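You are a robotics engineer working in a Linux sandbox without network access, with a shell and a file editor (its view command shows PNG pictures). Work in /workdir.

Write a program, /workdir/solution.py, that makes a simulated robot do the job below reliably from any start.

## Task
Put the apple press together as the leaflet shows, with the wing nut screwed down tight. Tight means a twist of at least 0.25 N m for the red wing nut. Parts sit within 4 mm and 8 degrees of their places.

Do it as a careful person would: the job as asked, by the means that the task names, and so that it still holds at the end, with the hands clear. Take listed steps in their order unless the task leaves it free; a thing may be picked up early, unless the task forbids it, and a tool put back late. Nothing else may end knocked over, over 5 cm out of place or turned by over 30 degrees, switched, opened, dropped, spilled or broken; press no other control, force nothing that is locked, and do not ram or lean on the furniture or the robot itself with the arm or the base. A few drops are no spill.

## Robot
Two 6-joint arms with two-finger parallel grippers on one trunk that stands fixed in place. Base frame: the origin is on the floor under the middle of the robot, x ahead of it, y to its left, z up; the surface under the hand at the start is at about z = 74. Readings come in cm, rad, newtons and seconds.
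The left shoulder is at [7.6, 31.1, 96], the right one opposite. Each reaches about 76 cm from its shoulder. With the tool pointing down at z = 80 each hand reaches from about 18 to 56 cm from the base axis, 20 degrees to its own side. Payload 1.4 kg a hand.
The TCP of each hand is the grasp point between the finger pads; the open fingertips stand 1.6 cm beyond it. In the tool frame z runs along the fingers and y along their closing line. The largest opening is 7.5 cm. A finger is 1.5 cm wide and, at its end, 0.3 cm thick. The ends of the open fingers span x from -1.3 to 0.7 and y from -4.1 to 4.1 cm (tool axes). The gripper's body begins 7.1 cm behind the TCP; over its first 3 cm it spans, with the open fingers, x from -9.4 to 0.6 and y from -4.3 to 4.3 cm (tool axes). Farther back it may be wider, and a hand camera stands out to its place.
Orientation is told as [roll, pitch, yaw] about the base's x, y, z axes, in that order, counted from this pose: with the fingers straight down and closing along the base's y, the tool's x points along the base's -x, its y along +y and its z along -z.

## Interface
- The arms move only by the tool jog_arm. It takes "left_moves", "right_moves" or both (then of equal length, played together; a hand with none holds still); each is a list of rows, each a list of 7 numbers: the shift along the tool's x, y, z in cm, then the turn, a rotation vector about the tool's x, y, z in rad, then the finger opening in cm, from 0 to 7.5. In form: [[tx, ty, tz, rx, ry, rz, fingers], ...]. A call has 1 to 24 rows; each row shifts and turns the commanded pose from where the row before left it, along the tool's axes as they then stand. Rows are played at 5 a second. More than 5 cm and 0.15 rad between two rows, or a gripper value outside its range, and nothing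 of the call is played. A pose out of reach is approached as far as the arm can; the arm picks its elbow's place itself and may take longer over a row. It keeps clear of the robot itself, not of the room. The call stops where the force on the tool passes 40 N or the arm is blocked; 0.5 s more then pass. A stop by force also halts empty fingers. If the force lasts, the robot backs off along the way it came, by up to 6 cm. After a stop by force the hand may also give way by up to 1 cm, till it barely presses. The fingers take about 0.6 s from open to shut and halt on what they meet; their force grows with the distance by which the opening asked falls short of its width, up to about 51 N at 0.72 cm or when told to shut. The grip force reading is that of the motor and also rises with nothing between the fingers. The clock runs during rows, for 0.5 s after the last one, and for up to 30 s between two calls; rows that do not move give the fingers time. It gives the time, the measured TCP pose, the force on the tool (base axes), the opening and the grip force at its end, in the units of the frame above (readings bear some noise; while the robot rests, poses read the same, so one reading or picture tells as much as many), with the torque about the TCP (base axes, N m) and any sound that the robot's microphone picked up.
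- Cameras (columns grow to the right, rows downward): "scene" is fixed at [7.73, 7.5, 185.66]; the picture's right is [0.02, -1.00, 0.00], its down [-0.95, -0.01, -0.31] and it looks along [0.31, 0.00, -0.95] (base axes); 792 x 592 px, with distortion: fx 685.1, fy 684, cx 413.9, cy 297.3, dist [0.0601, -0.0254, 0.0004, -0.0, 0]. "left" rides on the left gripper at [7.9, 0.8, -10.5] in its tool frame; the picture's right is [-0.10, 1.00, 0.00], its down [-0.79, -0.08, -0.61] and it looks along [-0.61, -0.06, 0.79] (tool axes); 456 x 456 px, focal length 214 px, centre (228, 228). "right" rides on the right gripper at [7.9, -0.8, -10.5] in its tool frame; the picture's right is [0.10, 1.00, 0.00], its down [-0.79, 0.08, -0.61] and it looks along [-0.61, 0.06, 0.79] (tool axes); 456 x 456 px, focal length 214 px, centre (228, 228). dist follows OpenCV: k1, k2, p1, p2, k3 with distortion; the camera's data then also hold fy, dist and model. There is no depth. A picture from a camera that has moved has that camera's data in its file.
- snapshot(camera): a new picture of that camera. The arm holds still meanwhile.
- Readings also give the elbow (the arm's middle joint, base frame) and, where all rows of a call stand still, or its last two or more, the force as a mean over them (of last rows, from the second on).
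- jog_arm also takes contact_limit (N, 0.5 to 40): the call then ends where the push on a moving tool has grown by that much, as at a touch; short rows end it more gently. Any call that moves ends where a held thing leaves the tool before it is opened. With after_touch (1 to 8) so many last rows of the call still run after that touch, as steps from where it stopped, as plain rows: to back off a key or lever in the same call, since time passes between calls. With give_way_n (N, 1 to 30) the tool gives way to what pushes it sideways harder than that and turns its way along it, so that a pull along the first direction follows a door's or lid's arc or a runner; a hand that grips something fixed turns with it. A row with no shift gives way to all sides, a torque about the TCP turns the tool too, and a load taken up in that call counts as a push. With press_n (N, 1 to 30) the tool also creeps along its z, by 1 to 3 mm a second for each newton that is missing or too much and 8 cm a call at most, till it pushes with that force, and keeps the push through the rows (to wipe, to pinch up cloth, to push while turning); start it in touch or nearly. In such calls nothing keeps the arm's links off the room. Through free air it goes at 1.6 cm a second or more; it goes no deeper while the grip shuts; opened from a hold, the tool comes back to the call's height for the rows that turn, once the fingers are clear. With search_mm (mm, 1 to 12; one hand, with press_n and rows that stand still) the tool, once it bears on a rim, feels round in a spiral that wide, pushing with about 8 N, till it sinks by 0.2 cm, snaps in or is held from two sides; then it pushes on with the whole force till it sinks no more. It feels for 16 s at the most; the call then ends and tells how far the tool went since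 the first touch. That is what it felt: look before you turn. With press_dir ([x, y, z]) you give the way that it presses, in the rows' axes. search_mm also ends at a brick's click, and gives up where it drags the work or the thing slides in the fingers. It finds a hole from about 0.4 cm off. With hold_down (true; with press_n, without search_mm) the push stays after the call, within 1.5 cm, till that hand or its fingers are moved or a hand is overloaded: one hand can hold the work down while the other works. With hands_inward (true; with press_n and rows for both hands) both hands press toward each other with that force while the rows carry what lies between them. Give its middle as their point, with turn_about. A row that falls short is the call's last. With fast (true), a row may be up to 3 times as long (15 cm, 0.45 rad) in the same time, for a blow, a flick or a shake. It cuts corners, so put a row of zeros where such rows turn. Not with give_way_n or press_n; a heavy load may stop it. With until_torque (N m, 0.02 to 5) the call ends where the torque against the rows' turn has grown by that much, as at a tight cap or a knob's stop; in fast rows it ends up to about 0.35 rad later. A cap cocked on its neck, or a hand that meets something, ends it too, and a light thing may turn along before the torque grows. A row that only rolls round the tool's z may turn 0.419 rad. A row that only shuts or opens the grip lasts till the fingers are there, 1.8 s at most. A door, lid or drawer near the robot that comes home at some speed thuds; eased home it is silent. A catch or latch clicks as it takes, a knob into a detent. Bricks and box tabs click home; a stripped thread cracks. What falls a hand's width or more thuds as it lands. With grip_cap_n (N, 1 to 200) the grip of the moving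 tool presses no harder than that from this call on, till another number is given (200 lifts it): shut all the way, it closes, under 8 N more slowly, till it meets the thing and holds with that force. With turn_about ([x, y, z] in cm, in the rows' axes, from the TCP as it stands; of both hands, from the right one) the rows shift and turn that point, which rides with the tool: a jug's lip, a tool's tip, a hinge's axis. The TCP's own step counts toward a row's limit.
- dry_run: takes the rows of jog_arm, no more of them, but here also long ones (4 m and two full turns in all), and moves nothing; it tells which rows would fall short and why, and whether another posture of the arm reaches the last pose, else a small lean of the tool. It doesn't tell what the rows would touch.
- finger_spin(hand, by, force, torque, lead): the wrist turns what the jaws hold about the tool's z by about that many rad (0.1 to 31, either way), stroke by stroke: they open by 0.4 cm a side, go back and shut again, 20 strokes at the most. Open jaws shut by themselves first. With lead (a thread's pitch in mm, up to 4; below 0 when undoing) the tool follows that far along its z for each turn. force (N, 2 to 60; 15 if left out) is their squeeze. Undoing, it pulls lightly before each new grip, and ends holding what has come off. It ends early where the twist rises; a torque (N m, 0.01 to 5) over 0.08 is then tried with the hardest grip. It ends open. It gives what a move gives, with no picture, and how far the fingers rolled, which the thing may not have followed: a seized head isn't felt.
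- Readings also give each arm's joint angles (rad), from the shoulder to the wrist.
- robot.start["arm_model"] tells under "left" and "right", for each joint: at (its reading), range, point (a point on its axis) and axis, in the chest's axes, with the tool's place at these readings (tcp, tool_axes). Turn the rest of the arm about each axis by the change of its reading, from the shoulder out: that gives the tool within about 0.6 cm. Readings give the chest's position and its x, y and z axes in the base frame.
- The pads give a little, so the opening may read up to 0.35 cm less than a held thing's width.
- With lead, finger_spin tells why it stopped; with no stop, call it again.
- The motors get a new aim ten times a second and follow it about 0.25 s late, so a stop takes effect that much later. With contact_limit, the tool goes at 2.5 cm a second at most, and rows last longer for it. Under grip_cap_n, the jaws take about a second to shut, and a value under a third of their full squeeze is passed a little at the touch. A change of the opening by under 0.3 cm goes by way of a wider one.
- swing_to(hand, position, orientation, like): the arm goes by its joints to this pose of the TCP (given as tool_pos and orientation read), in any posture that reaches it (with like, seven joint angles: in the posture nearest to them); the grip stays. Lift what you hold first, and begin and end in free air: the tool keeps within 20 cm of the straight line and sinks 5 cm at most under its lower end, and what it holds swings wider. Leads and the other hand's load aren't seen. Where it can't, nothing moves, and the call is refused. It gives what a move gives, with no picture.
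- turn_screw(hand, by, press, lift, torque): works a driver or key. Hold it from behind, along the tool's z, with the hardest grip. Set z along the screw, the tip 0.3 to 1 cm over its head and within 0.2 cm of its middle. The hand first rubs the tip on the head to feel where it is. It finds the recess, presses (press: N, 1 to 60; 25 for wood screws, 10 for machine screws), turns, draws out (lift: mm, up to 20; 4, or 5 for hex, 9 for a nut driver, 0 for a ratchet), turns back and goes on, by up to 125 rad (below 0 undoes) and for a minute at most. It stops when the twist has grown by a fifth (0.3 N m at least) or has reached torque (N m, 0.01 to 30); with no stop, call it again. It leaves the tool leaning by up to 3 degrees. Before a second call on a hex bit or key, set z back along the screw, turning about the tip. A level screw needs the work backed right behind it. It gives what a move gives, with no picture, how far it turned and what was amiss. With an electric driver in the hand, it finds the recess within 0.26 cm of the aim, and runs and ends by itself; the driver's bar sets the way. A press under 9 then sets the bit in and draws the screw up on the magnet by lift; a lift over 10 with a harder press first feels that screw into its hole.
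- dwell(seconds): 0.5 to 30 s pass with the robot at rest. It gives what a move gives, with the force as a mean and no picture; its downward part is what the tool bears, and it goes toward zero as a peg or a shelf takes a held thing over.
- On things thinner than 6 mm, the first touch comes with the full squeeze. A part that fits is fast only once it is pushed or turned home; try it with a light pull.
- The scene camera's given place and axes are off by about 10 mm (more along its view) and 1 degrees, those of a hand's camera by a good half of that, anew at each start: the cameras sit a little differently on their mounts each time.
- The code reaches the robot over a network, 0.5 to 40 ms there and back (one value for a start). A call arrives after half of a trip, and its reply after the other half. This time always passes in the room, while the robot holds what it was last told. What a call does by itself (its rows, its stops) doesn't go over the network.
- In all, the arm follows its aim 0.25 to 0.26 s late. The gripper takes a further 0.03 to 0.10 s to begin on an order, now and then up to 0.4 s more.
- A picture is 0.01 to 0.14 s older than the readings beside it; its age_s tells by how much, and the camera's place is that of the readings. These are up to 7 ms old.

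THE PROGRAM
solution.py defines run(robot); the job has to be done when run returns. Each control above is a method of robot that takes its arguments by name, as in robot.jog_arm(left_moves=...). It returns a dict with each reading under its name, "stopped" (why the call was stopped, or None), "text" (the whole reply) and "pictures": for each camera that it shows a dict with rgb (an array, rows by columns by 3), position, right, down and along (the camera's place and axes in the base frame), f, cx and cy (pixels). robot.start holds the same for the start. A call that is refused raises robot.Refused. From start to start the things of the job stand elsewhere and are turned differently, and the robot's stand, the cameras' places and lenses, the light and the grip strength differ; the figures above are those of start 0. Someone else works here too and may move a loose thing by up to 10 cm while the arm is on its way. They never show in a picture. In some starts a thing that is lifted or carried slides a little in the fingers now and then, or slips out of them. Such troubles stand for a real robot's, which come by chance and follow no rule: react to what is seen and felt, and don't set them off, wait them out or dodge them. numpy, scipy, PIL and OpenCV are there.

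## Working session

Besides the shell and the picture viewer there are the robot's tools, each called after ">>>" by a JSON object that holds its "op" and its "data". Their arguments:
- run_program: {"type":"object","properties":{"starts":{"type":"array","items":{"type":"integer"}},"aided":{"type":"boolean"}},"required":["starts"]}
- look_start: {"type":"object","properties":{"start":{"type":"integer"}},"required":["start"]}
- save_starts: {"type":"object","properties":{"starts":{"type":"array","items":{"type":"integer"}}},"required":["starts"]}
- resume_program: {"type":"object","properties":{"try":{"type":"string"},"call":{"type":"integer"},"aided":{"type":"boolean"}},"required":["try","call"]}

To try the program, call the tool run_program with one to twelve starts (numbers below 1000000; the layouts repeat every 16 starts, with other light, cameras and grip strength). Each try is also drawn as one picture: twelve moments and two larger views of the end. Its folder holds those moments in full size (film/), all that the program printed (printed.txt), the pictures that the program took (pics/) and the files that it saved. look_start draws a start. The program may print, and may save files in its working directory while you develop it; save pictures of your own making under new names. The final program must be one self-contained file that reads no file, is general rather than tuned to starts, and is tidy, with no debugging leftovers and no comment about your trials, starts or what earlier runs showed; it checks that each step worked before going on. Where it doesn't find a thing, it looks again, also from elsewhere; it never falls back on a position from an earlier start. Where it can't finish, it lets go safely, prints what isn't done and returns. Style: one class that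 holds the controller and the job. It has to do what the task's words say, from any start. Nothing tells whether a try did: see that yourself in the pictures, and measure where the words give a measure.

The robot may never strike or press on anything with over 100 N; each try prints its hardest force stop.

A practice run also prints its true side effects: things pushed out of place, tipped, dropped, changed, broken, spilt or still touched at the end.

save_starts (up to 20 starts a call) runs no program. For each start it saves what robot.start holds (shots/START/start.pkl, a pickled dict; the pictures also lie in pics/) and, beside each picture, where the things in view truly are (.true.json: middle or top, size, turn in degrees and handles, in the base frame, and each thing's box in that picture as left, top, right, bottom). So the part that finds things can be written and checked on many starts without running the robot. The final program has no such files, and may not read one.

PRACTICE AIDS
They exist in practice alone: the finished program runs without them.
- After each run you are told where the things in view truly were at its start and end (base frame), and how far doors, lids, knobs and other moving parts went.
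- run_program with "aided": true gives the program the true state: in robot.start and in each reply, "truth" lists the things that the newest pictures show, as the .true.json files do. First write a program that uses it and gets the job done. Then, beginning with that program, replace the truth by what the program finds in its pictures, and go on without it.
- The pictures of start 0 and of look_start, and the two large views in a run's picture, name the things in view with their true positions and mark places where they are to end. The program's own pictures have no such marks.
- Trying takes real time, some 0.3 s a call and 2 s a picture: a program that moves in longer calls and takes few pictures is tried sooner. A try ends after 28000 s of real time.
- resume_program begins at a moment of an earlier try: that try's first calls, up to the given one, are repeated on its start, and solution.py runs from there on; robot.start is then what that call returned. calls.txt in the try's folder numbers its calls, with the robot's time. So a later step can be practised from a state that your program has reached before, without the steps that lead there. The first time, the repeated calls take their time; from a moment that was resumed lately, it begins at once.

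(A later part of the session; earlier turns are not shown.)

```bash
cd /workdir; cat src/c_job.py
```

```text
# ---------------------------------------------------------------- grips

TABLE_SOLID = box(pose((55, 0, TABLE - 5)), (45, 70, 5))
CHEST = box(pose((3, 0, 86.3)), (12.5, 41.5, 3.5))
CHEST_GAP = 3.0  # the robot may refuse to bring a hand nearer
TRUNK = [CHEST] + [tube(pose((6, 30 * side, 0)), 5.7, 89, 101) for side in (1, -1)]
FURNITURE = [TABLE_SOLID] + TRUNK
UNEXPLORED = box(pose((65, 0, TABLE)), (35, 35, SPINDLE_TOP - TABLE))  # kept out of till the base is found


def grip(point, heading, tilt, width, cost=0.0, pad=0.0, roll=0.0):
    """A way to hold a part: the tool's pose on it, with the pads `pad` beyond the TCP on the point."""
    frame = tool(point, heading, tilt * DEG) @ upright(0, 0, -pad, roll)
    return SimpleNamespace(frame=frame, width=width, cost=cost + ((min(abs(tilt), 75) - 25) / 25) ** 2)


def any_grips(point, heading, width, cost=0.0):
    """Grips from all sides, for a part that has fallen over."""
    return [grip(point, heading, tilt, width, cost + 6 * pad, pad)
            for tilt in range(-120, 151, 15) for pad in (0.6, 1.3, 1.6)]


GRIPS = {
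    "stave": [grip((0, 0, 4.3), 0, tilt, 2.8, 0.5) for tilt in range(10, 76, 5)]
             + [grip((0, -back, 4.3), np.pi / 2, tilt, 1.2, back) for tilt in range(10, 76, 5) for back in (0, 0.5)],
    "hoop": [grip((0, side * 5.9, 1.25), 0, tilt, 2.4, pad=0.7) for tilt in range(5, 56, 5) for side in (1, -1)],
    "plate": [grip((0, 0, 3.2), 0, tilt, 4.0, pad=0.7) for tilt in range(10, 66, 5)],
    "spacer": [grip((0, 0, 2.3), 0, tilt, 5.2, pad=0.7) for tilt in range(10, 66, 5)],
    "collar": [grip((0, 0, 0.95), 0, tilt, 3.6, pad=1.1) for tilt in range(10, 61, 5)],
    "nut": [grip((0, 0, 1.3), askew * DEG, tilt, 2.5, abs(askew) / 5, 0.7)
            for tilt in range(10, 61, 5) for askew in (0, -15, 15)],
}
RESCUE_GRIPS = {
    "stave": [hold for z in (4.0, 1.5) for hold in any_grips((0, 0, z), 0, 2.8) + any_grips((0, 0, z), np.pi / 2, 1.2)]
             + [hold for z in (4.0, 1.5) for askew in (0.4, -0.4) for hold in any_grips((0, 0, z), askew, 2.9, 25)],
    "hoop": any_grips((0, 5.9, 1.0), 0, 2.4) + any_grips((0, -5.9, 1.0), 0, 2.4),
    "plate": any_grips((0, 0, 3.2), 0, 4.0)
             + [grip((-3.6, 0, 0.9), 0, 90, 1.8, 4, 0.7, side * np.pi / 2) for side in (1, -1)],
    "spacer": any_grips((0, 0, 2.0), 0, 5.2),
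    "collar": any_grips((0, 0, 0.7), 0, 3.6),
    "nut": any_grips((0, 0, 2.1), np.pi / 2, 5.95) + any_grips((0, 0, 1.0), 0, 2.5)
           + any_grips((0, 0, 1.0), 0.5, 2.5, 8) + any_grips((0, 0, 1.0), -0.5, 2.5, 8),
}
# The leans, in degrees, at which a part may be left on the table. From all but the last it comes to stand.
REST_LEANS = {"stave": (0, 90), "hoop": (0, 20, 40, 90), "plate": (0, 20, 45, 90), "spacer": (0, 15, 30, 90),
              "collar": (0, 20, 45, 90), "nut": (0, 15, 30, 90)}
STROKE_GRIPS = [grip((0, 0, 1.45), 0, tilt, 2.5, pad=0.7) for tilt in range(20, 71, 5)]
# Offsets, backward and sideways, at which a part is tried in turn.
TRIES = 0.14 * np.array([(0, 0), (0, 0), (0, 0), (1, 0), (-1, 0), (0, 0),
                         (2, 0), (-2, 0), (0, 1), (0, -1), (3, 0), (-3, 0)])
# How much of the tool's error each step of a descent takes back: in free air, and once the part is guided.
FREELY, GUIDED = np.full(6, 0.6), 0.2 * np.array([1, 1, 0, 1, 1, 1])
FIRST_TURN, TIGHT = 40 * DEG, 0.45
OUTLOOKS = np.array(list(product((27, 45, 63), (-36, -12, 12, 36), [TABLE + 2.0])))  # points that cover the table
SLACK = 1.3  # by how much the fingers open wider than a part that they go for
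PATIENCE = 10  # how often a step is tried
NO_WAY, DEAD_END, RELAY = SimpleNamespace(cost=np.inf), 1000.0, 18.0


def strain(hand, frame, rise, room):
    """The cost of working at a pose and `rise` above it, with so much room round the hand."""
    comfort = ease(hand, frame)
    comfort = comfort if comfort < 0 else min(comfort, ease(hand, shifted(frame, rise * UP)))
    if comfort < 0:
        return np.inf
    twist = 1 - frame[:3, 1] @ turn(2, bearing(hand, frame[:3, 3]))[:, 1]
    squeeze = 8 * np.maximum(0, 0.8 - room) ** 2 + 150 * np.maximum(0, 0.1 - room)
    balls = np.vstack([placed(shifted(frame, z * UP), BODY_BALLS) for z in (0, rise)])
    squeeze += 3 * (CHEST_GAP - gap(balls, [CHEST], CHEST_GAP))
    return np.where(room > -0.25, 4 * max(0, 1 - comfort) ** 2 + squeeze + 0.3 * twist, np.inf)


def room_at(hand, frame, opening, solids, guard=0.0):
    """The gap round a hand and its forearm. All of the hand but its fingers' ends counts as bigger by `guard`."""
    balls = hand_balls(opening)
    balls[:, 3] += guard * (balls[:, 2] < -3)
    return gap(arm_balls(hand, frame, balls), solids, 1.0)


def slid_to(gripped, seen):
    """How a part lies in the hand after sliding between the pads from one pose as far toward another as they allow."""
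    return small(steps(seen @ inverse(gripped)) * [1, 0, 1, 0, 1, 0]) @ gripped


def drawn_off(frame, height):
    """A pose of the tool raised along its pads."""
    return shifted(frame, height * unit(UP - frame[2, 1] * frame[:3, 1]))


# ---------------------------------------------------------------- controller and job

# What is calibrated on the way: the base's place, the scene camera's mount and, for each arm, the joints'
# zeros, their sag, the shoulder's place and the camera's mount.
ERRORS = {"base": slice(0, 3), "scene": slice(3, 9), "left": slice(9, 27), "right": slice(27, 45)}
DEVIATIONS = np.repeat([2.0, 0.1, 1.0, 0.015] + 2 * [0.03, 0.0003, 0.25, 0.45, 0.01],
                       [2, 1, 3, 3] + 2 * [6, 3, 3, 3, 3])
UNMODELLED = spread(0.08, 0.003)


class ApplePress:
    """Calibrates the arms on the press's base, finds the parts and puts them together."""

    def __init__(self, robot):
        self.robot, self.reading = robot, robot.start
        self.random = np.random.default_rng(0)
        self.aim = {hand: self.read(hand) for hand in HANDS}
        self.aim_known = dict.fromkeys(HANDS, False)
        self.opening = dict.fromkeys(HANDS, OPEN)
        self.mount = {hand: inverse(self.read(hand)) @ view_of(robot.start["pictures"][hand]).given for hand in HANDS}
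        self.errors, self.doubt, self.sightings = np.zeros(len(DEVIATIONS)), np.diag(DEVIATIONS**2), []
        self.first_base, self.tabletop = HERE, None
        self.things = [SimpleNamespace(kind=kind, frame=None, last=None, taken=None, slot=None, place=None, hand=None,
                                       tries=0) for kind in [*FIXTURES, *(target.kind for target in PLACES)]]
        self.base, self.leaflet, self.rack = self.things[:3]
        self.parts = self.things[3:]
        self.hoop, self.nut = self.parts[len(SOCKETS)], self.parts[-1]
        for stave, slot in zip(self.parts, RACK_PLACES):
            stave.slot = slot
        self.misses, self.tight = Counter(), False

    # ------------------------------------------------------------ where the hands and things are

    def read(self, hand):
        rotation = Rotation.from_euler("xyz", self.reading[hand + "_orientation"]).as_matrix()
        return pose(self.reading[hand + "_tool_pos"], rotation @ np.diag([-1.0, 1.0, -1.0]))

    def corrected(self, hand, frame, errors=None):
        """The true pose of the tool for a pose as it is read."""
        own = (self.errors if errors is None else errors)[ERRORS[hand]]
        q = joints(hand, frame)[0]
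        levers = (carry(frame, (-3, 0, -10)) - chain(hand, q)[1][:3]) @ turn(2, q[0])[:, 0] - [35, 20, 8]
        return shifted(forward(hand, q + own[:6] + np.r_[0, own[6:9] * levers, 0, 0]), own[9:12])

    def as_read(self, hand, frame):
        """The pose that is read when the tool truly is at the given one."""
        guess = frame
        for _ in range(4):
            guess = guess @ inverse(self.corrected(hand, guess)) @ frame
        return guess

    def where(self, hand):
        return self.corrected(hand, self.read(hand))

    def width(self, hand):
        return float(self.reading[hand + "_gripper_width"])

    def pose_of(self, thing):
        return self.where(thing.hand) @ thing.in_hand if thing.hand else thing.frame

    def solids(self, *without):
        """The things as solids, as far as it is known where they are."""
        wanted = [thing for thing in self.things if all(thing is not other for other in without)]
        return [solid for thing in wanted if thing.frame is not None
                for solid in put(self.pose_of(thing), SOLIDS[thing.kind])]

    def twins(self, thing):
        return self.solids(thing, *(other for other in self.things if other.kind != thing.kind))

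    def arm(self, hand):
        """An arm as it stands in a camera's way."""
        return arm_solids(hand, self.where(hand)) + hand_screens(self.where(hand), self.width(hand))

    def load(self, hand):
        return [thing for thing in self.parts if thing.hand == hand]

    def obstacles(self, hand):
        other = self.where(OTHER[hand])
        things = [UNEXPLORED] if self.base.frame is None else self.solids(*self.load(hand))
        return FURNITURE + things + arm_solids(OTHER[hand], other) + put(other, [FINGERS])

    def balls(self, hand):
        """Balls on the hand and on what it holds, in the tool frame."""
        load = [placed(thing.in_hand, SKINS[thing.kind]) for thing in self.load(hand)]
        return np.vstack([hand_balls(max(self.width(hand), self.opening[hand]))] + load)

    def racked(self):
        return [thing for thing in self.parts if thing.slot is not None]

    def loose(self, kind):
        return [thing for thing in self.parts if thing.kind == kind and thing.place is None]

    def open_places(self):
        """The numbers of the places that may be filled next."""
        free = sorted(set(range(len(PLACES))) - {thing.place for thing in self.parts})
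        return [number for number in free if number < len(SOCKETS)] or free[:1]

    def note(self, thing, frame):
        """Notes where a thing is; None where it is lost."""
        if thing.frame is not None:
            thing.last = self.pose_of(thing)[:3, 3]
        thing.frame, thing.hand, thing.place = frame, None, None
        if thing is self.rack:
            for stave in self.racked():
                stave.frame = None if frame is None else frame @ stave.slot

    def judge(self, thing):
        """Tells, and notes, whether a part sits in one of the places that are next."""
        for number in self.open_places():
            target = PLACES[number]
            off = carry(inverse(self.base.frame @ target.frame), thing.frame[:3, 3])
            low, high = (NUT_SEAT - NUT_START - 0.2, 0.1) if thing is self.nut else (-0.5, 0.4)
            if target.kind == thing.kind and np.hypot(*off[:2]) < target.play and low < off[2] < high \
                    and lean_of(thing.frame) < 0.1:
                thing.place = number
                if thing.kind not in ("hoop", "nut"):
                    thing.frame = self.base.frame @ target.frame
        return thing.place is not None

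    # ------------------------------------------------------------ moving

    def play(self, hand, frames, **options):
        """Takes the commanded pose through the frames, one to a row. Tells whether it got to the last."""
        for first in range(0, len(frames), 24):
            part = frames[first:first + 24]
            rows = [[*map(float, steps(inverse(before) @ after)), float(self.opening[hand])]
                    for before, after in zip([self.aim[hand]] + part, part)]
            self.reading = self.robot.jog_arm(**{hand + "_moves": rows}, **options)
            lost = [thing for thing in self.load(hand)
                    if self.width(hand) < thing.width - 0.5 or "left the tool" in self.reading["text"]]
            for thing in lost:
                self.note(thing, None)
            if lost or self.reading["stopped"] or "out of reach" in self.reading["text"]:
                self.aim[hand], self.aim_known[hand] = self.read(hand), False
                return False
            self.aim[hand] = part[-1]
        return True

    def glide(self, hand, nudge, pace=1.0, **options):
        """Moves the commanded pose along a straight line, by `pace` cm to a row."""
        count = int(max(np.linalg.norm(nudge[:3]) / pace, np.linalg.norm(nudge[3:]) / min(0.05 * pace, 0.12))) + 1
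        frames = [nudged(self.aim[hand], np.asarray(nudge) * k / count) for k in range(1, count + 1)]
        return self.play(hand, frames + frames[-1:], **options)

    def steer(self, hand, frame, gain=1.0, pace=1.0, **options):
        """Moves the commanded pose by what separates the tool from a true pose."""
        return self.glide(hand, gain * nudge_between(self.read(hand), self.as_read(hand, frame)), pace, **options)

    def rise(self, hand, height, pace=1.0, **options):
        return self.steer(hand, shifted(self.where(hand), height * UP), 1.0, pace, **options)

    def anchor(self, hand):
        """Gives the arm its commanded pose outright, as a stop leaves it unknown."""
        frame = self.aim[hand]
        angles = Rotation.from_matrix(frame[:3, :3] @ np.diag([-1.0, 1.0, -1.0])).as_euler("xyz")
        try:
            self.reading = self.robot.swing_to(hand=hand, position=frame[:3, 3].tolist(), orientation=angles.tolist())
            self.aim_known[hand] = True
        except self.robot.Refused:
            self.aim[hand] = self.read(hand)

    def travel(self, hand, frame):
        """Goes through free air to a true pose, keeping low with a load. Tells whether it got there."""
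        if not self.aim_known[hand]:
            self.anchor(hand)
        corners = route(hand, self.corrected(hand, self.aim[hand]), frame, self.balls(hand), self.obstacles(hand),
                        0.15 * len(self.load(hand)), self.random)
        if corners is None:
            return False
        frames = paced([self.aim[hand]] + [self.as_read(hand, corner) for corner in corners[1:]])
        return self.play(hand, frames + frames[-1:])

    def fingers(self, hand, opening):
        self.opening[hand] = float(np.clip(opening, 0, OPEN))
        self.play(hand, 3 * [self.aim[hand]])

    def park(self, hand):
        frame = tool((24, 47 * SIDE[hand], 104), 0.7 * SIDE[hand], 15 * DEG)
        for _ in range(3):
            if np.linalg.norm(nudge_between(self.where(hand), frame)) < 3 or self.travel(hand, frame):
                return
            self.rise(hand, 3.0, contact_limit=15)

    # ------------------------------------------------------------ seeing

    def camera(self, view, errors):
        """The true pose of the camera that took a picture."""
        own = errors[ERRORS[view.name]]
        if view.name == "scene":
            return view.given @ small(own)
        mount = self.mount[view.name]
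        return self.corrected(view.name, view.given @ inverse(mount), errors) @ mount @ small(own[12:])

    def picture(self, name):
        view = view_of(self.robot.snapshot(camera=name)["pictures"][name])
        view.name = name
        view.frame = self.camera(view, self.errors)
        return view

    def tool_in(self, view):
        return self.corrected(view.name, view.given @ inverse(self.mount[view.name]))

    def screens(self, view, *without):
        """What may stand in the way of a camera that has just taken a picture."""
        own = [] if view.name == "scene" else hand_screens(self.tool_in(view), self.width(view.name))
        arms = [solid for hand in HANDS if hand != view.name for solid in self.arm(hand)]
        return self.solids(*without) + own + arms + TRUNK

    def base_at(self, errors):
        x, y, yaw = errors[ERRORS["base"]]
        return nudged(self.first_base, np.array([x, y, 0, 0, 0, yaw]))

    def misfit(self, view, seen, errors, frame=None):
        """The nudge from the base, or from a fixed frame, to where the camera has seen it."""
        return nudge_between(self.base_at(errors) if frame is None else frame, self.camera(view, errors) @ seen)

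    def slope(self, view, seen, frame=None):
        slope, here = np.zeros((6, len(self.errors))), self.misfit(view, seen, self.errors, frame)
        for k in np.r_[ERRORS["base"], ERRORS[view.name]]:
            errors = self.errors + 1e-3 * DEVIATIONS * (np.arange(len(self.errors)) == k)
            slope[:, k] = (self.misfit(view, seen, errors, frame) - here) / (1e-3 * DEVIATIONS[k])
        return slope

    def blur(self, view, frame):
        """How far off a fixed frame may show in a picture, as a covariance."""
        slope = self.slope(view, inverse(view.frame) @ frame, frame)
        return slope @ self.doubt @ slope.T + UNMODELLED

    def learn(self, view, found):
        """Brings the calibration in line with one more sighting of the base."""
        seen = inverse(view.frame) @ found.frame
        self.sightings.append((SimpleNamespace(name=view.name, given=view.given), seen, self.slope(view, seen),
                               np.linalg.inv(found.doubt + UNMODELLED)))
        for attempt in range(5):
            firmness, pull = np.diag(DEVIATIONS**-2), -self.errors / DEVIATIONS**2
            for old, old_seen, slope, weight in self.sightings:
                misfit = self.misfit(old, old_seen, self.errors)
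                weight = weight / (1 + (misfit @ weight @ misfit / 25 if attempt > 1 else 0))
                firmness, pull = firmness + slope.T @ weight @ slope, pull - slope.T @ weight @ misfit
            self.doubt = np.linalg.inv(firmness)
            self.errors = self.errors + self.doubt @ pull
        self.base.frame, view.frame = self.base_at(self.errors), self.camera(view, self.errors)

    def see_base(self, view, pressing=False):
        """The base's pose as a picture has it, or None. Pressing bends the arm, so nothing is learnt then."""
        slope = self.slope(view, inverse(view.frame) @ self.base.frame)
        doubt = slope @ self.doubt @ slope.T + (12 if pressing else 2) * UNMODELLED
        found = fit(view, self.base.frame, base_shape, doubt, self.screens(view, self.base))
        if found.share < 0.5 or found.count < 50:
            return None
        seen = inverse(view.frame) @ found.frame
        if not pressing and found.share > 0.55:
            self.learn(view, found)
        return view.frame @ seen

    def shape(self, thing):
        if thing is self.rack:
            return shape_of([RACK_SOLID] + [box(stave.slot, STAVE) for stave in self.racked()], 0.6)
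        return base_shape if thing is self.base else shape_of(SOLIDS[thing.kind], 0.9 if thing is self.leaflet else 0.3)

    def fit_thing(self, view, thing, frame, doubt):
        screens = self.screens(view, thing, *(self.racked() if thing is self.rack else []))
        doubt = doubt + self.blur(view, frame)
        found = fit(view, frame, self.shape(thing), doubt, screens)
        while thing is self.rack and found.share > 0.3:  # rows of staves also fit fairly well one place farther on
            beside = max((fit(view, found.frame @ pose(way * RACK_STEP * axis), self.shape(thing), doubt, screens)
                          for way in (1, -1) for axis in np.eye(3)[:2]), key=lambda beside: beside.merit)
            if beside.merit <= found.merit + (0.01 if thing.frame is None else 0.07):
                break
            found = beside
        found.good = found.share > {"rack": 0.43, "leaflet": 0.6}.get(thing.kind, 0.52) and found.count > 25
        return found

    def eye(self, hand, frame):
        return carry(frame, self.mount[hand][:3, 3])

    def vantages(self, hand, target, reach):
        """Free poses from which a hand's camera has the target in view below its fingers."""
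        obstacles, things, balls, found = self.obstacles(hand), FURNITURE + self.solids(), self.balls(hand), []
        for _ in range(1500):
            heading, tilt = bearing(hand, target) + self.random.uniform(-1, 1), self.random.uniform(5, 55) * DEG
            frame = tool((0, 0, 0), heading, tilt)
            sight = (frame @ self.mount[hand])[:3, :3] @ [self.random.uniform(-0.2, 0.2), -0.36, 0.93]
            frame = shifted(frame, target - self.random.uniform(*reach) * sight - self.eye(hand, frame))
            if ease(hand, frame) > 0.6 and gap(arm_balls(hand, frame, balls), obstacles, 5) > 4 \
                    and not hidden(things, self.eye(hand, frame), (target - 3 * sight)[None])[0]:
                found.append(frame)
            if len(found) == 40:
                break
        return found

    def viewpoints(self, hand, target, reach, count, parallax=0.0):
        """Some vantages that differ in their postures and, weighted by `parallax`, in their lines of sight."""
        found = self.vantages(hand, target, reach)
        sights = [parallax * unit(self.eye(hand, frame) - target) * [1, 1, 0.5] for frame in found]
        postures = np.reshape([np.r_[joints(hand, frame)[0], sight] for frame, sight in zip(found, sights)], (-1, 9))
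        apart, chosen = np.linalg.norm(postures - postures.sum(0) / max(len(found), 1), axis=1), []
        for _ in range(min(count, len(found))):
            best = apart.argmax() if chosen else apart.argmin()
            chosen.append(found[best])
            fresh = np.linalg.norm(postures - postures[best], axis=1)
            apart = np.minimum(apart, fresh) if len(chosen) > 1 else fresh
        return chosen

    def looks(self, target, reach, count):
        """Yields pictures of a target by the hands' cameras, the nearer hand's first."""
        for hand in sorted(HANDS, key=lambda hand: -SIDE[hand] * target[1]):
            self.park(OTHER[hand])
            self.fingers(hand, OPEN)
            for frame in self.viewpoints(hand, target, reach, count, 10.0):
                self.park(OTHER[hand])
                if self.travel(hand, frame):
                    yield self.picture(hand)

    def outlooks(self, near=None):
        """Yields pictures of the table: the scene camera's, then the hands' of a point near by and of all the rest.

        What the scene camera sees least of comes first.
        """
        for hand in HANDS:
            self.park(hand)
        view = self.picture("scene")
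        around, screens = np.array(list(product(range(-4, 9, 2), range(-12, 13, 2), [0]))), self.screens(view)
        spots = sorted(OUTLOOKS, key=lambda spot: shown(view, spot + around, screens).sum())
        yield view
        for spot in spots if near is None else [np.r_[near[:2], RING_TOP]] + spots:
            yield from self.looks(spot, (28, 40), 1)

    # ------------------------------------------------------------ finding

    def find(self, view, thing):
        """Looks all over a picture for a thing that stands on the table."""
        screens = self.screens(view, thing, *(self.racked() if thing is self.rack else []))
        height = RING_TOP if thing is self.base else TABLE
        turns = HALF_TURNS if thing is self.rack and len(self.racked()) < len(SOCKETS) else [HERE]
        spots = [leaflet_spot(view, self.base.frame)] if thing is self.leaflet \
            else candidates(colour_map(view, thing.kind, screens), thing.kind)
        fits = [self.fit_thing(view, thing, upright(*spot[:2, 3], height, yaw_of(spot)) @ turned,
                               spread((0.6, 0.6, 0.05), (0.003, 0.003, 0.1))) for spot in spots for turned in turns]
        for found in sorted(fits, key=lambda found: -found.merit):
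            frame = on_table(view, found.frame, height)
            if found.good and gap(np.r_[frame[:3, 3], 0][None], self.twins(thing)) > 1.5:
                self.note(thing, frame)
                return

    def survey(self, needed, welcome=()):
        """Looks round till the base and the needed things are found standing; finds others on the way."""
        for view in self.outlooks():
            if self.base.frame is None:
                self.find(view, self.base)
                if self.base.frame is None:
                    continue
                self.first_base = self.base.frame
            self.see_base(view)
            for thing in [*needed, *welcome]:
                if thing.frame is None:
                    self.find(view, thing)
            if all(thing.frame is not None for thing in needed):
                return
        for thing in self.things[:len(FIXTURES)]:
            if thing.frame is None:
                raise RuntimeError(f"the {thing.kind} is nowhere to be seen")

    def count_in(self, tally, view, thing):
        view.screens = self.screens(view, thing)
        view.match = colour_match(view, thing.kind, view.screens)
        if thing.kind == "plate":  # its hub has the base's colour
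            view.match = np.maximum(view.match, colour_match(view, "base", view.screens).clip(-1, 0))
        alike = self.solids(*([] if thing is self.hoop else [self.base, self.hoop]))
        vote(tally, view, self.twins(thing), alike, self.tabletop)

    def homes(self, thing):
        """The poses that are made for a part, and the one that it was last taken from."""
        places = [PLACES[number] for number in self.open_places()]
        homes = [self.base.frame @ target.frame for target in places if target.kind == thing.kind]
        if thing.kind == "stave":
            homes += [self.rack.frame @ slot for slot in RACK_PLACES
                      if all(slot is not other.slot for other in self.parts)]
        return homes + [thing.taken] * (thing.taken is not None)

    def recognise(self, thing, tally, spot, views):
        """The pose near a spot in which a part has its colour and fits the edges of two pictures or more, or None."""
        ball = np.r_[spot, 0][None]
        homes = [frame for frame in self.homes(thing) if gap(ball, put(frame, SOLIDS[thing.kind]), 5) < 4]
        best, blurs = (0.0, None), [self.blur(view, pose(spot)) for view in views]
        for frame in homes + guesses(tally, thing.kind, spot, self.random):
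            doubt, merits = spread(0.45, 0.12), {}
            for k in 2 * list(range(len(views)))[::-1]:
                found = fit(views[k], frame, self.shape(thing), doubt + blurs[k], views[k].screens)
                if found.count > 25:
                    frame, doubt = found.frame, 4 * found.doubt + spread(0.12, 0.01)
                    colour = colour_at(views[k], thing.kind, frame)
                    own = colour > -0.2 and not mistaken(views[k], thing.kind, frame, self.twins(thing))
                    merits[k] = (found.merit + 0.2 * colour) * (found.share > 0.5 and own)
                    if found.share < 0.4:
                        break
            else:
                at_home = any(np.linalg.norm((frame - home)[:3, 3]) < 1.5 and lean_of(frame) < 0.2 for home in homes)
                merit = sum(merits.values()) + 0.2 * at_home
                if np.count_nonzero(list(merits.values())) > 1 and merit > best[0] \
                        and (at_home or borne(thing.kind, frame, FURNITURE + self.solids(self.leaflet))):
                    best = merit, frame
        return best[1]

    def inspect(self, thing, tally, spot):
        """Looks closely at a spot from several sides. Tells whether the part is there, and notes how it lies."""
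        views = []
        for view in self.looks(spot, (18, 25), 3):
            self.count_in(tally, view, thing)
            views.append(view)
            nearest, votes = likeliest(tally, spot, 8)
            if votes < 0.15:
                break
            frame = self.recognise(thing, tally, nearest, views[-3:]) if len(views) > 1 else None
            if frame is not None:
                frame = frame @ FLIPS.get(thing.kind, HERE) if frame[2, 2] < 0 else frame
                level = upright(*frame[:3, 3], yaw_of(frame)) if lean_of(frame) < 0.1 else frame
                over = placed(level, SKINS[thing.kind])[:, 2].min() - TABLE
                self.note(thing, shifted(level, -over * UP) if over < 0.4 else frame)
                return True
        return False

    def hunt(self, thing):
        """Looks for a lost part, however it may lie, wherever the pictures agree on its colour."""
        last = self.base.frame[:3, 3] if thing.last is None else thing.last
        tally, tried = new_tally([TABLE_SOLID] + self.solids()), []
        for view in self.outlooks(last):
            self.count_in(tally, view, thing)
            for _ in range(2):
                spot, votes = likeliest(tally, last, np.inf, tried)
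                if votes > 0.3:
                    tried.append(spot)
                    if self.inspect(thing, tally, spot):
                        self.judge(thing)
                        return
        raise RuntimeError(f"a {thing.kind} is nowhere to be seen")

    def calibrate(self, hand):
        seen = 0
        self.park(OTHER[hand])
        for frame in self.viewpoints(hand, self.base.frame[:3, 3], (19, 30), 12):
            if seen < 6 and self.travel(hand, frame):
                seen += self.see_base(self.picture(hand)) is not None
        self.park(hand)
        if seen < 3:
            raise RuntimeError(f"the {hand} hand can't make out the base")

    def begin(self):
        """Finds the things and calibrates both arms."""
        for hand in HANDS:
            here = self.read(hand)
            if here[2, 3] < 98:
                self.steer(hand, tool((*here[:2, 3], 99), 0, 15 * DEG), pace=2.5)
        fixtures, others = [self.leaflet, self.rack], self.parts[len(SOCKETS):]
        self.survey(fixtures, others)
        for hand in HANDS[::-1]:
            self.calibrate(hand)
        view = self.picture("scene")
        self.see_base(view)
        for thing in fixtures + others:
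            self.note(thing, None)
        for thing in fixtures + others:
            self.find(view, thing)
        if any(thing.frame is None for thing in self.things):
            self.survey(fixtures + others)
        outlines = np.vstack([skin(solid)[:, :2] for solid in self.solids(self.leaflet)])
        self.tabletop = cv2.convexHull(outlines.astype(np.float32))
```

```bash
cd /workdir; cat src/d_job.py src/z_run.py
```

```text
    # ------------------------------------------------------------ picking up and setting down

    def best_pick(self, hand, thing, hold, rest=None):
        """The cost of taking a part with a grip, where it is or from a rest, and the turn of its frame that suits."""
        rest = thing.frame if rest is None else rest
        flips = [HERE] + [FLIPS[kind] for kind in FLIPS if kind == thing.kind and lean_of(rest) > 1]
        obstacles, best = FURNITURE + self.solids(thing), (np.inf, HERE)
        for flip, turned in product(flips, TURNS[thing.kind]):
            frame = rest @ flip @ turned @ hold.frame
            if frame[2, 2] < -0.1 and ease(hand, frame) > 0:
                room = room_at(hand, frame, hold.width + SLACK - 0.1, obstacles, 0.3)
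                cost = strain(hand, frame, 3.5, room) + DEAD_END * (room < -0.1)
                best = (float(cost), flip @ turned) if cost < best[0] else best
        return best[0] + 3 * self.misses[hand, hold.frame.tobytes()], best[1]

    def see_part(self, view, thing):
        """Notes where a part is that is about to be taken. The rack tells that for its staves, unless they lean."""
        target = self.rack if thing.slot is not None else thing
        frame = upright(*target.frame[:2, 3], TABLE, yaw_of(target.frame)) if target is self.rack else target.frame
        lean = 0.004 if lean_of(frame) < 0.03 else 0.02
        found = self.fit_thing(view, target, frame, spread((0.5, 0.5, 0.1), (lean, lean, 0.04)))
        self.note(target, found.frame if found.good else None)
        if found.good and target is self.rack:
            doubts = [spread(0.12, (0.02, lean, 0.01), thing.frame[:3, :3], -3 * UP) for lean in (0.01, 0.09)]
            straight, leaning = (fit(view, thing.frame, self.shape(thing), doubt, self.screens(view, thing))
                                 for doubt in doubts)
            if leaning.share > 0.45 and leaning.merit > straight.merit + 0.1:
                thing.frame = leaning.frame
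        return found.good

    def pick(self, way):
        """Takes a part with a grip. Tells whether the hand has it."""
        hand, thing, hold = way.hand, way.thing, way.hold
        turned = self.best_pick(hand, thing, hold)[1]
        thing.tries += 1
        self.park(OTHER[hand])
        self.fingers(hand, hold.width + SLACK)
        if not self.travel(hand, drawn_off(thing.frame @ turned @ hold.frame, 3.6)):
            return False
        for _ in range(3):
            before = thing.frame
            if not self.see_part(self.picture(hand), thing):
                return False
            goal = thing.frame @ turned @ hold.frame
            self.steer(hand, drawn_off(goal, 2.9))
            if np.linalg.norm(thing.frame[:3, 3] - before[:3, 3]) < 1.0:
                break
        if self.steer(hand, goal, 1.0, 0.6, contact_limit=15):
            self.steer(hand, goal, 0.7)
        if self.where(hand)[2, 3] < goal[2, 3] + 0.5:
            self.fingers(hand, 0)
        if not -0.45 < self.width(hand) - hold.width < 0.3:
            self.fingers(hand, hold.width + SLACK)
            self.withdraw(hand, put(thing.frame, SOLIDS[thing.kind]), 3.5)
            racked, thing.slot = thing.slot is not None, None
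            for missed in [thing] + [self.rack] * racked:
                self.note(missed, None)
            return False
        thing.in_hand = thing.gripped = slid_to(inverse(hold.frame), inverse(self.where(hand)) @ thing.frame @ turned)
        thing.hand, thing.slot, thing.width, thing.taken = hand, None, self.width(hand), thing.frame
        thing.slid, thing.checked, thing.tries = False, False, 0
        if thing.kind == "stave" and 0.04 < lean_of(thing.frame) < 0.3:  # it would wedge in its slot if drawn aslant
            foot = carry(self.pose_of(thing), -4 * UP)
            self.steer(hand, upright(*foot + 4 * UP, yaw_of(self.pose_of(thing))) @ inverse(thing.in_hand), 1.0, 0.3)
        return self.rise(hand, 3.0, 0.5)

    def shows(self, hand, thing, frame):
        """Whether nothing hides a held part from its hand's camera when it is at a pose."""
        eye = self.eye(hand, frame @ inverse(thing.in_hand))
        return hidden(self.solids(thing), eye, placed(frame, SKINS[thing.kind])[:, :3]).mean() < 0.02

    def see_load(self, view, thing):
        """Fits a held part in its hand's picture, as it was gripped or slid. False if it is in view but doesn't fit."""
        hand, screens, best = self.tool_in(view), self.screens(view, thing), None
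        frame, axes, least = hand @ thing.gripped, turn(2, yaw_of(hand)), 0.35 if thing is self.nut else 0.42
        plain = thing is self.hoop or (thing.kind == "stave" and not thing.checked
                                       and self.shows(view.name, thing, frame))
        for handicap, shift, lean in ((0, (0.3, 0.1, 0.3), 0.03) if plain else (0, (0.1, 0.08, 0.07), 0.01),
                                      (0.12, (0.45, 0.1, 0.45), (0.05, 0.1, 0.02)),
                                      (0.2, (0.8, 0.1, 0.8), (0.08, 0.3, 0.03))):
            lean = np.minimum(lean, (1, 1, 0.005 if thing.kind == "stave" else 1))  # flat pads keep flat faces in line
            found = fit(view, frame, self.shape(thing), spread(shift, lean, axes, hand[:3, 3] - frame[:3, 3]), screens)
            if not handicap and found.count < 25:
                return True
            found.merit, found.slid = found.merit - handicap, handicap > 0
            best = found if best is None or found.merit > best.merit else best
            if best.share > (least if thing.checked else 0.8):
                break
        if best.share > least:
            thing.in_hand, thing.slid = inverse(hand) @ best.frame, best.slid
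            thing.gripped = slid_to(thing.gripped, thing.in_hand) if best.slid or plain else thing.gripped
        return best.share > least

    def cross_check(self, thing):
        """Has the other hand look at a held part from the side, as one camera can hardly tell how far off it is."""
        def aspect(frame):
            eye = self.eye(other, frame)
            sight = middle - eye
            return (1 - hidden(screens, eye, points).mean()) * np.linalg.norm(np.cross(sight, ray)) / (sight @ sight)

        hand, other, held = self.where(thing.hand), OTHER[thing.hand], self.pose_of(thing)
        points, screens = placed(held, SKINS[thing.kind])[:, :3], self.solids(thing) + self.arm(thing.hand)
        middle = points.mean(0)
        ray = unit(middle - self.eye(thing.hand, hand))
        across = unit(np.cross(UP, ray))
        axes = np.c_[ray, across, np.cross(ray, across)]
        doubt = spread((0.5, 0.05, 0.1), (0.01, 0.04, 0.01), axes, middle - held[:3, 3])
        self.fingers(other, OPEN)
        for frame in sorted(self.vantages(other, middle, (15, 36)), key=aspect, reverse=True)[:3]:
            if self.travel(other, frame):
                view = self.picture(other)
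                self.see_base(view)
                found = self.fit_thing(view, thing, self.pose_of(thing), doubt)
                if found.good:
                    step = carry(found.frame - self.pose_of(thing), carry(inverse(held), middle))
                    held = shifted(found.frame, (step @ ray) * ray - step)
                    thing.in_hand = inverse(self.where(thing.hand)) @ held
                    thing.gripped, thing.checked = slid_to(thing.gripped, thing.in_hand), True
                    break
        self.park(other)

    def lower(self, thing, goal, height, stride, gain, give=0.85):
        """Lowers a held part to a height over its goal, drawing it toward the goal's axis.

        Tells whether it got there without staying behind its orders by more than `give`.
        """
        def above(level):
            return self.as_read(hand, shifted(goal, level * UP) @ inverse(thing.in_hand))

        hand = thing.hand
        if not hand:
            return False
        ordered = self.pose_of(thing)[2, 3] - goal[2, 3]
        while ordered > height + 0.03:
            step = np.clip(0.45 * (ordered - height), 0.12, stride) if gain is FREELY else stride
            following = max(height, ordered - step)
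            due = above(ordered)
            nudge = nudge_between(due, above(following)) + gain * nudge_between(self.read(hand), due)
            ordered = following
            if not self.glide(hand, nudge, 0.25) or self.pose_of(thing)[2, 3] - goal[2, 3] - ordered > give:
                return False
        return True

    def withdraw(self, hand, solids, rise):
        """Raises the open hand along its pads, and on till none of the solids is between its fingers."""
        for height in (rise, 1.5, 1.5, 1.5, 1.5, 1.5):
            self.steer(hand, drawn_off(self.where(hand), height), 1.0, 0.7)
            if room_at(hand, self.where(hand), 0, solids) > 0.6:
                return

    def let_go(self, thing, frame, rise):
        hand, solids = thing.hand, put(self.pose_of(thing), SOLIDS[thing.kind])
        self.note(thing, frame)
        self.fingers(hand, self.width(hand) + 0.9)
        self.withdraw(hand, solids, rise)

    def best_rest(self, hand, thing, hold, then=None, limit=np.inf):
        """The best free spot to leave a part on that is held like this: standing, about to, or else lying.

        `then` is the hand and the grip that are to take it from there. Costs over the limit are of no interest.
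        """
        obstacles, best = FURNITURE + self.solids(thing), NO_WAY
        balls, heading = SKINS[thing.kind], np.arctan2(hold.frame[1, 2], hold.frame[0, 2])
        spots = [np.array([x, y, TABLE + 1.0, 0]) for x, y in GRID[::10, ::10].reshape(-1, 2)
                 if cv2.pointPolygonTest(self.tabletop, (x, y), True) > 2.5]
        spots.sort(key=lambda spot: np.hypot(spot[0] - 34, spot[1] - (0 if then else 27 * SIDE[hand])))
        size = np.linalg.norm(np.ptp(balls, axis=0)) / 2
        spots = [spot for spot in spots if gap(spot[None], obstacles[len(FURNITURE):], 20.0) > min(size, 7.2) + 1.0]
        headings = np.arange(-2.4, 2.5, 0.4)
        for (rank, spot), lean, askew in product(enumerate(spots[:20]), REST_LEANS[thing.kind], headings):
            price = (lean / 12) ** 2 + 0.2 * rank + abs(askew)
            attitude = turn(2, bearing(hand, spot) + askew) @ turn(1, lean * DEG) @ turn(2, -heading)
            rest = pose((*spot[:2], TABLE - (balls[:, :3] @ attitude[2]).min()), attitude)
            frame = rest @ hold.frame
            if price < min(best.cost, limit) and ease(hand, frame) > 0:
                room = room_at(hand, frame, hold.width + 0.9, obstacles, 0.3)
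                cost = price + strain(hand, frame, 3.5, room)
                cost += self.best_pick(then.hand, thing, then.hold, rest)[0] if then and cost < best.cost else 0
                best = SimpleNamespace(cost=cost, frame=rest) if cost < best.cost else best
        return best

    def set_down(self, thing, then=None):
        """Leaves a held part on the table. Tells whether it was put there."""
        hand = thing.hand
        rest = self.best_rest(hand, thing, SimpleNamespace(frame=inverse(thing.in_hand), width=thing.width), then)
        if rest is NO_WAY or not self.travel(hand, shifted(rest.frame, 3.0 * UP) @ inverse(thing.in_hand)):
            return False
        standing = lean_of(rest.frame) < 0.001
        self.see_load(self.picture(hand), thing)
        self.steer(hand, shifted(rest.frame, 1.6 * UP) @ inverse(thing.in_hand))
        self.lower(thing, rest.frame, 0.4, 0.5, FREELY)
        self.lower(thing, rest.frame, -0.4 if standing else 0.1, 0.3, GUIDED)
        if not thing.hand:
            return False
        self.let_go(thing, rest.frame if standing else None, 3.5)
        return True

    def plan_move(self, thing, then=None):
        """The best way to take up a part that lies awkwardly, so that it can be left handier."""
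        ways, best = [], NO_WAY
        for hand, hold in product(HANDS, GRIPS[thing.kind] + RESCUE_GRIPS[thing.kind] * (thing.slot is None)):
            cost = self.best_pick(hand, thing, hold)[0] + hold.cost
            ways.append(SimpleNamespace(cost=cost, thing=thing, hand=hand, hold=hold, then=then))
        for way in sorted(ways, key=lambda way: way.cost):
            if way.cost < best.cost:
                way.cost += self.best_rest(way.hand, thing, way.hold, then, best.cost - way.cost).cost
                best = way if way.cost < best.cost else best
        return best

    # ------------------------------------------------------------ putting in

    def plan_part(self, thing, number):
        """The best hand and grip for a round part, how it is turned in its place and how early it is let go."""
        target, best = PLACES[number], NO_WAY
        obstacles, is_nut = FURNITURE + self.solids(thing), thing is self.nut
        lowest = 0.25 if thing.kind == "hoop" else 0.0
        levels = np.linspace(max(target.mouth - 1.3, lowest), lowest, int(target.mouth) + 1)
        for hand, hold in product(HANDS, GRIPS[thing.kind]):
            price, taken = self.best_pick(hand, thing, hold)
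            for turned in ALL_TURNS[::3] if price + hold.cost < best.cost else []:
                seat = self.base.frame @ target.frame @ turned
                last = seat @ upright(0, 0, 0, -FIRST_TURN * is_nut) @ hold.frame
                if min(ease(hand, shifted(seat @ hold.frame, (target.mouth + 1.3) * UP)), ease(hand, last)) < 0:
                    continue
                swing = abs(wrap(yaw_of(seat) - yaw_of(thing.frame @ taken)))
                cramped = np.clip(-ease(hand, shifted(last, 3.8 * UP)), 0, 2)
                for level in levels:
                    frame = shifted(seat @ hold.frame, level * UP)
                    room = room_at(hand, frame, hold.width + 0.8, obstacles)
                    cost = strain(hand, frame, target.mouth + 1.3 - level, room)
                    if not np.isfinite(cost):
                        break
                    cost += price + hold.cost + 0.5 * level + 0.3 * swing + 6 * cramped
                    if cost < best.cost:
                        best = SimpleNamespace(cost=cost, thing=thing, hand=hand, hold=hold, place=number,
                                               turned=turned, early=level)
        return best

    def plan_stave(self, staves):
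        """The best way to set one of the staves, with the cost of then filling the other sockets in their best order.

        A stave that the hand can't get from the rack is to be brought by the other. The camera should see its foot.
        """
        free, loose = self.open_places(), self.loose("stave")
        seated = [box(self.base.frame @ SOCKETS[number], STAVE) for number in free]
        filled = (np.arange(1 << len(free))[:, None] >> np.arange(len(free))) & 1
        lasting, costs, ways = FURNITURE + self.solids(*loose), np.full(filled.shape, DEAD_END), []
        for hand, hold in product(HANDS, GRIPS["stave"]):
            picks = {id(stave): self.best_pick(hand, stave, hold)[0] for stave in loose}
< truncated lines 250-260 >
...s @ [hides(other, eye, foot).any() for other in seated] + hidden(lasting, eye, foot).any()
                price = hold.cost + (hand == "right") + 1.5 * early + 5 * (blind > 0)
                rooms = np.minimum(np.where(others, gaps(balls, seated, 1.0), 1.0).min(1), gap(balls, lasting, 1.0))
                costs[:, k] = np.minimum(costs[:, k], price + usual + strain(hand, frame, 2.8 - early, rooms))
                room = min(rooms[0], gap(np.vstack([balls, placed(seated[k].frame, SKINS["stave"])]), waiting, 1.0))
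                cost = price[0] + (RELAY if relayed else picks[id(stave)]) + strain(hand, frame, 2.8 - early, room)
                ways.append(SimpleNamespace(cost=cost, thing=stave, hand=hand, hold=hold, place=free[k], turned=turned,
                                            early=early, relayed=relayed))
        to_go = np.zeros(len(filled))
        for state in range(len(filled) - 2, -1, -1):
            to_go[state] = min(costs[state, k] + to_go[state | 1 << k] for k in np.flatnonzero(1 - filled[state]))
        for way in ways:
            way.cost += to_go[1 << free.index(way.place)]
        for way in sorted((way for way in ways if np.isfinite(way.cost)), key=lambda way: way.cost)[:6]:
            if way.relayed:
                near = max(staves, key=lambda stave: SIDE[way.hand] * stave.frame[1, 3])
                way = self.plan_move(near, way)
            if way is not NO_WAY:
                return way
        return NO_WAY

    def sight(self, way, pressing=False):
        """Looks at the held part and at the base. Gives the pose of the part's place, or None if the part is gone."""
        if not way.thing.hand:
            return None
        view = self.picture(way.hand)
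        base = self.see_base(view, pressing)
        if not self.see_load(view, way.thing):
            return None
        return (self.base.frame if base is None else base) @ PLACES[way.place].frame @ way.turned

    def insert(self, way):
        """Starts the held part into its place, trying a little to this side and that. Gives the place's pose, or None.

        A stave that its neighbours would hide is first looked at from higher up.
        """
        def over(height):
            return shifted(goal, (mouth + 1.3 + height) * UP) @ inverse(thing.in_hand)

        hand, thing, mouth = way.hand, way.thing, PLACES[way.place].mouth
        goal, depth = self.base.frame @ PLACES[way.place].frame @ way.turned, max(way.early, mouth - 1.7)
        lookout = next((height for height in range(9 if thing.kind == "stave" else 0) if ease(hand, over(height)) > 0
                        and self.shows(hand, thing, over(height) @ thing.in_hand)), 0)
        if not self.travel(hand, over(lookout)):
            return None
        for count, offset in enumerate(TRIES):
            goal = self.sight(way)
            if goal is not None and (thing.slid or count % 3 == (0 if thing is self.nut else 2)):
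                self.cross_check(thing)
                goal = self.sight(way)
            if goal is not None and lookout:
                for height in np.linspace(lookout, 0, int(lookout / 3) + 2):
                    self.steer(hand, over(height))
                goal = self.sight(way)
            if goal is None:
                break
            goal = shifted(goal, turn(2, yaw_of(self.where(hand))) @ np.r_[offset, 0])
            self.steer(hand, over(-0.2))
            self.lower(thing, goal, mouth + 0.2, 0.35, FREELY)
            if thing is self.nut:
                if self.thread_on(goal):
                    return goal
            elif self.lower(thing, goal, mouth - 0.75, 0.25, GUIDED, 0.45):
                self.lower(thing, goal, depth or -0.3, 0.35, GUIDED)
                seen = self.sight(way, pressing=True)
                if seen is not None and self.pose_of(thing)[2, 3] - seen[2, 3] < (mouth + depth) / 2:
                    return seen
            self.rise(hand, max(over(lookout)[2, 3] - self.where(hand)[2, 3], 0) + 0.4)
        return None

    def centre(self, way, goal):
        """Brings the hoop, which has play on the staves, onto the axis of the press."""
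        for _ in range(5):
            miss = (goal - self.pose_of(way.thing))[:2, 3]
            if np.linalg.norm(miss) < 0.07:
                return
            self.glide(way.hand, np.r_[miss, 0, 0, 0, 0], 0.25)
            goal = self.sight(way, pressing=True)
            if goal is None:
                return

    def slide_down(self, way, goal):
        """Lowers a part along the spindle, toward the hoop's middle. If it catches, it is drawn to other sides."""
        hand, thing = way.hand, way.thing
        side = (self.hoop.frame - self.base.frame)[:3, 3] * [1, 1, 0] * (thing.kind == "plate")
        for count in range(7):
            if self.lower(thing, shifted(goal, side), way.early or -0.4, 0.8, GUIDED):
                return
            self.rise(hand, 1.5)
            if not thing.hand:
                return
            side = 0.3 * turn(2, 2.4 * count)[:, 0]
            self.steer(hand, shifted(self.where(hand), side + (goal - self.pose_of(thing))[:3, 3] * [1, 1, 0]))

    def seated(self, way, level):
        """Looks whether a part that was let go at a level over its place sits there, or has sunk out of sight."""
        thing, target, view = way.thing, PLACES[way.place], self.picture(way.hand)
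        base = self.see_base(view)
        drift = HERE if base is None else base @ inverse(self.base.frame)
        fits = [self.fit_thing(view, thing, shifted(drift @ thing.frame, height * UP), spread((0.12, 0.12, 0.4), 0.02))
                for height in np.linspace(0, level, int(max(level, 0) + 1.6))]
        found = max(fits, key=lambda found: found.merit)
        if found.good:
            self.note(thing, inverse(drift) @ found.frame)
        elif fits[0].count > 40 and fits[0].share < 0.4 and target.mouth < 7:
            self.note(thing, None)
            return False
        return self.judge(thing)

    def install(self, way):
        """Brings a part to its place. Tells whether it then sits there."""
        thing = way.thing
        goal = self.insert(way) if self.pick(way) else None
        if goal is not None and thing.kind == "hoop":
            self.centre(way, goal)
        elif goal is not None and thing.kind not in ("stave", "nut"):
            self.slide_down(way, goal)
        if goal is None or not thing.hand:
            return False
        seat = self.base.frame @ PLACES[way.place].frame
        level = self.pose_of(thing)[2, 3] - seat[2, 3]
        clear = 0 if thing.kind in ("stave", "hoop") else SPINDLE_TOP + 3.0 - self.where(way.hand)[2, 3]
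        self.let_go(thing, upright(*seat[:3, 3], yaw_of(self.pose_of(thing))), max(3.8, clear))
        return self.judge(thing) if thing is self.nut else self.seated(way, level)

    # ------------------------------------------------------------ the wing nut

    def swivel(self, hand, angle, pace, **options):
        """Turns the hand about the spindle, by `pace` to a row."""
        start, axis = self.where(hand), self.base.frame
        arc = [self.as_read(hand, axis @ upright(0, 0, 0, part) @ inverse(axis) @ start)
               for part in np.linspace(0, angle, int(abs(angle) / pace) + 2)]
        return self.play(hand, [nudged(self.aim[hand], nudge_between(arc[0], frame)) for frame in arc[1:]], **options)

    def thread_on(self, goal):
        """Turns the held nut on the spindle's tip under a light push. Tells whether it then stands a light pull."""
        def lead():
            return (self.aim[hand] - self.read(hand))[2, 3]

        hand = self.nut.hand
        if not hand:
            return False
        free = lead()
        self.lower(self.nut, goal, -0.5, 0.3, GUIDED)
        self.swivel(hand, -FIRST_TURN, 4 * DEG)
        before = self.read(hand)[2, 3]
        while self.glide(hand, np.r_[0.25 * UP, 0, 0, 0], 0.3) and self.read(hand)[2, 3] < before + 0.7:
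            if lead() > free + 0.7:
                return self.glide(hand, np.r_[-0.7 * UP, 0, 0, 0], 0.3)
        return False

    def plan_strokes(self):
        """The hand, its grip and the heading from which it best turns the nut by a quarter."""
        def cost(hand, hold, heading):
            return hold.cost + sum(strain(hand, upright(*self.nut.frame[:2, 3], NUT_SEAT, heading - part * DEG)
                                          @ hold.frame, 1.2, 1.0) for part in (-8, 45, 96))

        return min(product(HANDS, STROKE_GRIPS, np.arange(-60, 150, 5) * DEG), key=lambda way: cost(*way))

    def see_nut(self, hand, unsure):
        """Notes how the nut on the spindle is turned and how high it is. Tells whether it shows."""
        view, doubt = self.picture(hand), spread((0.05, 0.05, 0.1), (0.003, 0.003, 0.15))
        turns = ALL_TURNS[:36:4] if unsure else [HERE]
        fits = [self.fit_thing(view, self.nut, self.nut.frame @ turned, doubt) for turned in turns]
        found = max(fits, key=lambda found: found.merit)
        if found.share > 0.42:
            self.nut.frame = upright(*found.frame[:3, 3], yaw_of(found.frame))
        return found.share > 0.42

    def stroke(self, hand, angle, twists):
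        """Turns the held nut, in small steps once it bears, reading the twist at rest. Tells whether it is tight."""
        nut, before = self.nut, yaw_of(self.where(hand))
        running = np.median(twists or [0.1])
        pace = 7 * DEG if nut.frame[2, 3] > NUT_SEAT + 0.12 else 3 * DEG
        free = self.swivel(hand, -angle, pace, until_torque=0.3)
        twist = self.reading[hand + "_ft_torque"][2]
        if free and twist < running + 0.15:
            twists.append(twist)
        firm = 0
        for _ in range(0 if free else 60):
            if firm == 2 or wrap(before - yaw_of(self.where(hand))) > angle + 10 * DEG * firm:
                break
            self.swivel(hand, -2 * DEG, DEG)
            firm = firm + 1 if self.reading[hand + "_ft_torque"][2] > running + TIGHT else 0
        turned = wrap(yaw_of(self.where(hand)) - before)
        nut.frame = nut.frame @ upright(0, 0, PITCH * turned / (2 * np.pi), turned)
        return firm == 2

    def screw_down(self):
        """Turns the nut down by quarters, holding it by hub and by wing tips in turn. Tells whether it is tight."""
        hand, hold, first = self.plan_strokes()
        self.park(OTHER[hand])
        self.fingers(hand, OPEN)
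        nut, twists, unsure, tight, unseen = self.nut, [], True, False, 0
        if not self.travel(hand, shifted(upright(*nut.frame[:3, 3], first) @ hold.frame, 3.5 * UP)):
            return False
        for count in range(45):
            heading = first + 5 * DEG - (first + 5 * DEG - yaw_of(nut.frame)) % (np.pi / 2)
            frame = upright(*nut.frame[:3, 3], heading) @ hold.frame
            self.swivel(hand, wrap(yaw_of(frame) - yaw_of(self.where(hand))), 7 * DEG)
            self.steer(hand, frame, 0.8)
            by_hub = abs(wrap(heading - yaw_of(nut.frame), np.pi)) < 1
            if unsure or count % 4 < 2 and by_hub or nut.frame[2, 3] < NUT_SEAT + 0.03:
                unseen = 0 if self.see_nut(hand, unsure) else unseen + 1
                unsure = abs(wrap(heading - yaw_of(nut.frame), np.pi / 2)) > 6 * DEG
                if unseen == 4:
                    self.note(nut, None)
                    break
                if unsure:
                    continue
            self.fingers(hand, 0)
            unsure = abs(self.width(hand) - (2.5 if by_hub else 5.95)) > 0.2
            tight = not unsure and self.stroke(hand, heading - first + 91 * DEG, twists)
            self.fingers(hand, OPEN)
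            if tight:
                break
        self.rise(hand, 4.0)
        if tight and nut.frame[2, 3] > NUT_SEAT + 0.3:
            raise RuntimeError("the nut bears too high on the spindle")
        return tight

    # ------------------------------------------------------------ the job

    def advance(self):
        """Takes the next step of the leaflet, or first makes its part handier."""
        free = self.open_places()
        if not free:
            self.tight = self.screw_down()
            return
        kind, ways = PLACES[free[0]].kind, []
        singles = [[thing] for thing in self.loose(kind) if thing.slot is None]
        for things in singles + ([self.racked()] if self.racked() else []):
            ways.append(self.plan_stave(things) if kind == "stave" else self.plan_part(things[0], free[0]))
            if things[0].slot is None and (ways[-1].cost >= DEAD_END or things[0].tries >= 2):
                ways.append(self.plan_move(things[0]))
            if ways[-1].cost < DEAD_END:
                break
        way = min(ways, key=lambda way: way.cost)
        if not np.isfinite(way.cost):
            raise RuntimeError(f"neither hand can get at the {kind}")
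        worked = self.install(way) if hasattr(way, "place") else self.pick(way) and self.set_down(way.thing, way.then)
        self.misses[way.hand, way.hold.frame.tobytes()] += not worked

    def recover(self):
        """Frees the hands and finds whatever is lost."""
        for thing in self.parts:
            for _ in range(3):
                if thing.hand and not self.set_down(thing) and thing.hand:
                    self.rise(thing.hand, 2.0, contact_limit=15)
            if thing.hand:
                raise RuntimeError(f"there is no way to set the {thing.kind} down")
        if self.rack.frame is None:
            self.survey([self.rack])
        for thing in self.parts:
            if thing.frame is None:
                self.hunt(thing)

    def build(self):
        self.begin()
        tries = Counter()
        while not self.tight:
            self.recover()
            done = sum(thing.place is not None for thing in self.parts)
            tries[done] += 1
            if tries[done] > PATIENCE:
                raise RuntimeError("the same step keeps going wrong")
            self.advance()

    def stand_clear(self):
        """Lowers whatever is held till it bears, lets it go and takes the hands away."""
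        for hand in HANDS:
            for thing in self.load(hand):
                bottom = placed(self.pose_of(thing), SKINS[thing.kind])[:, 2].min()
                self.rise(hand, TABLE - 0.5 - bottom, contact_limit=8)
                if thing.hand:
                    self.let_go(thing, self.pose_of(thing), 4.0)
            self.park(hand)

    def undone(self):
        missing = Counter(thing.kind for thing in self.parts if thing.place is None)
        left = [f"{count} x {kind} not in place" for kind, count in missing.items()]
        return left if self.tight else left + ["nut not tight"]


def run(robot):
    press = ApplePress(robot)
    try:
        press.build()
    except (RuntimeError, robot.Refused) as trouble:
        print(f"Stopped, as {trouble}. Not done: {', '.join(press.undone())}.")
    press.stand_clear()
```

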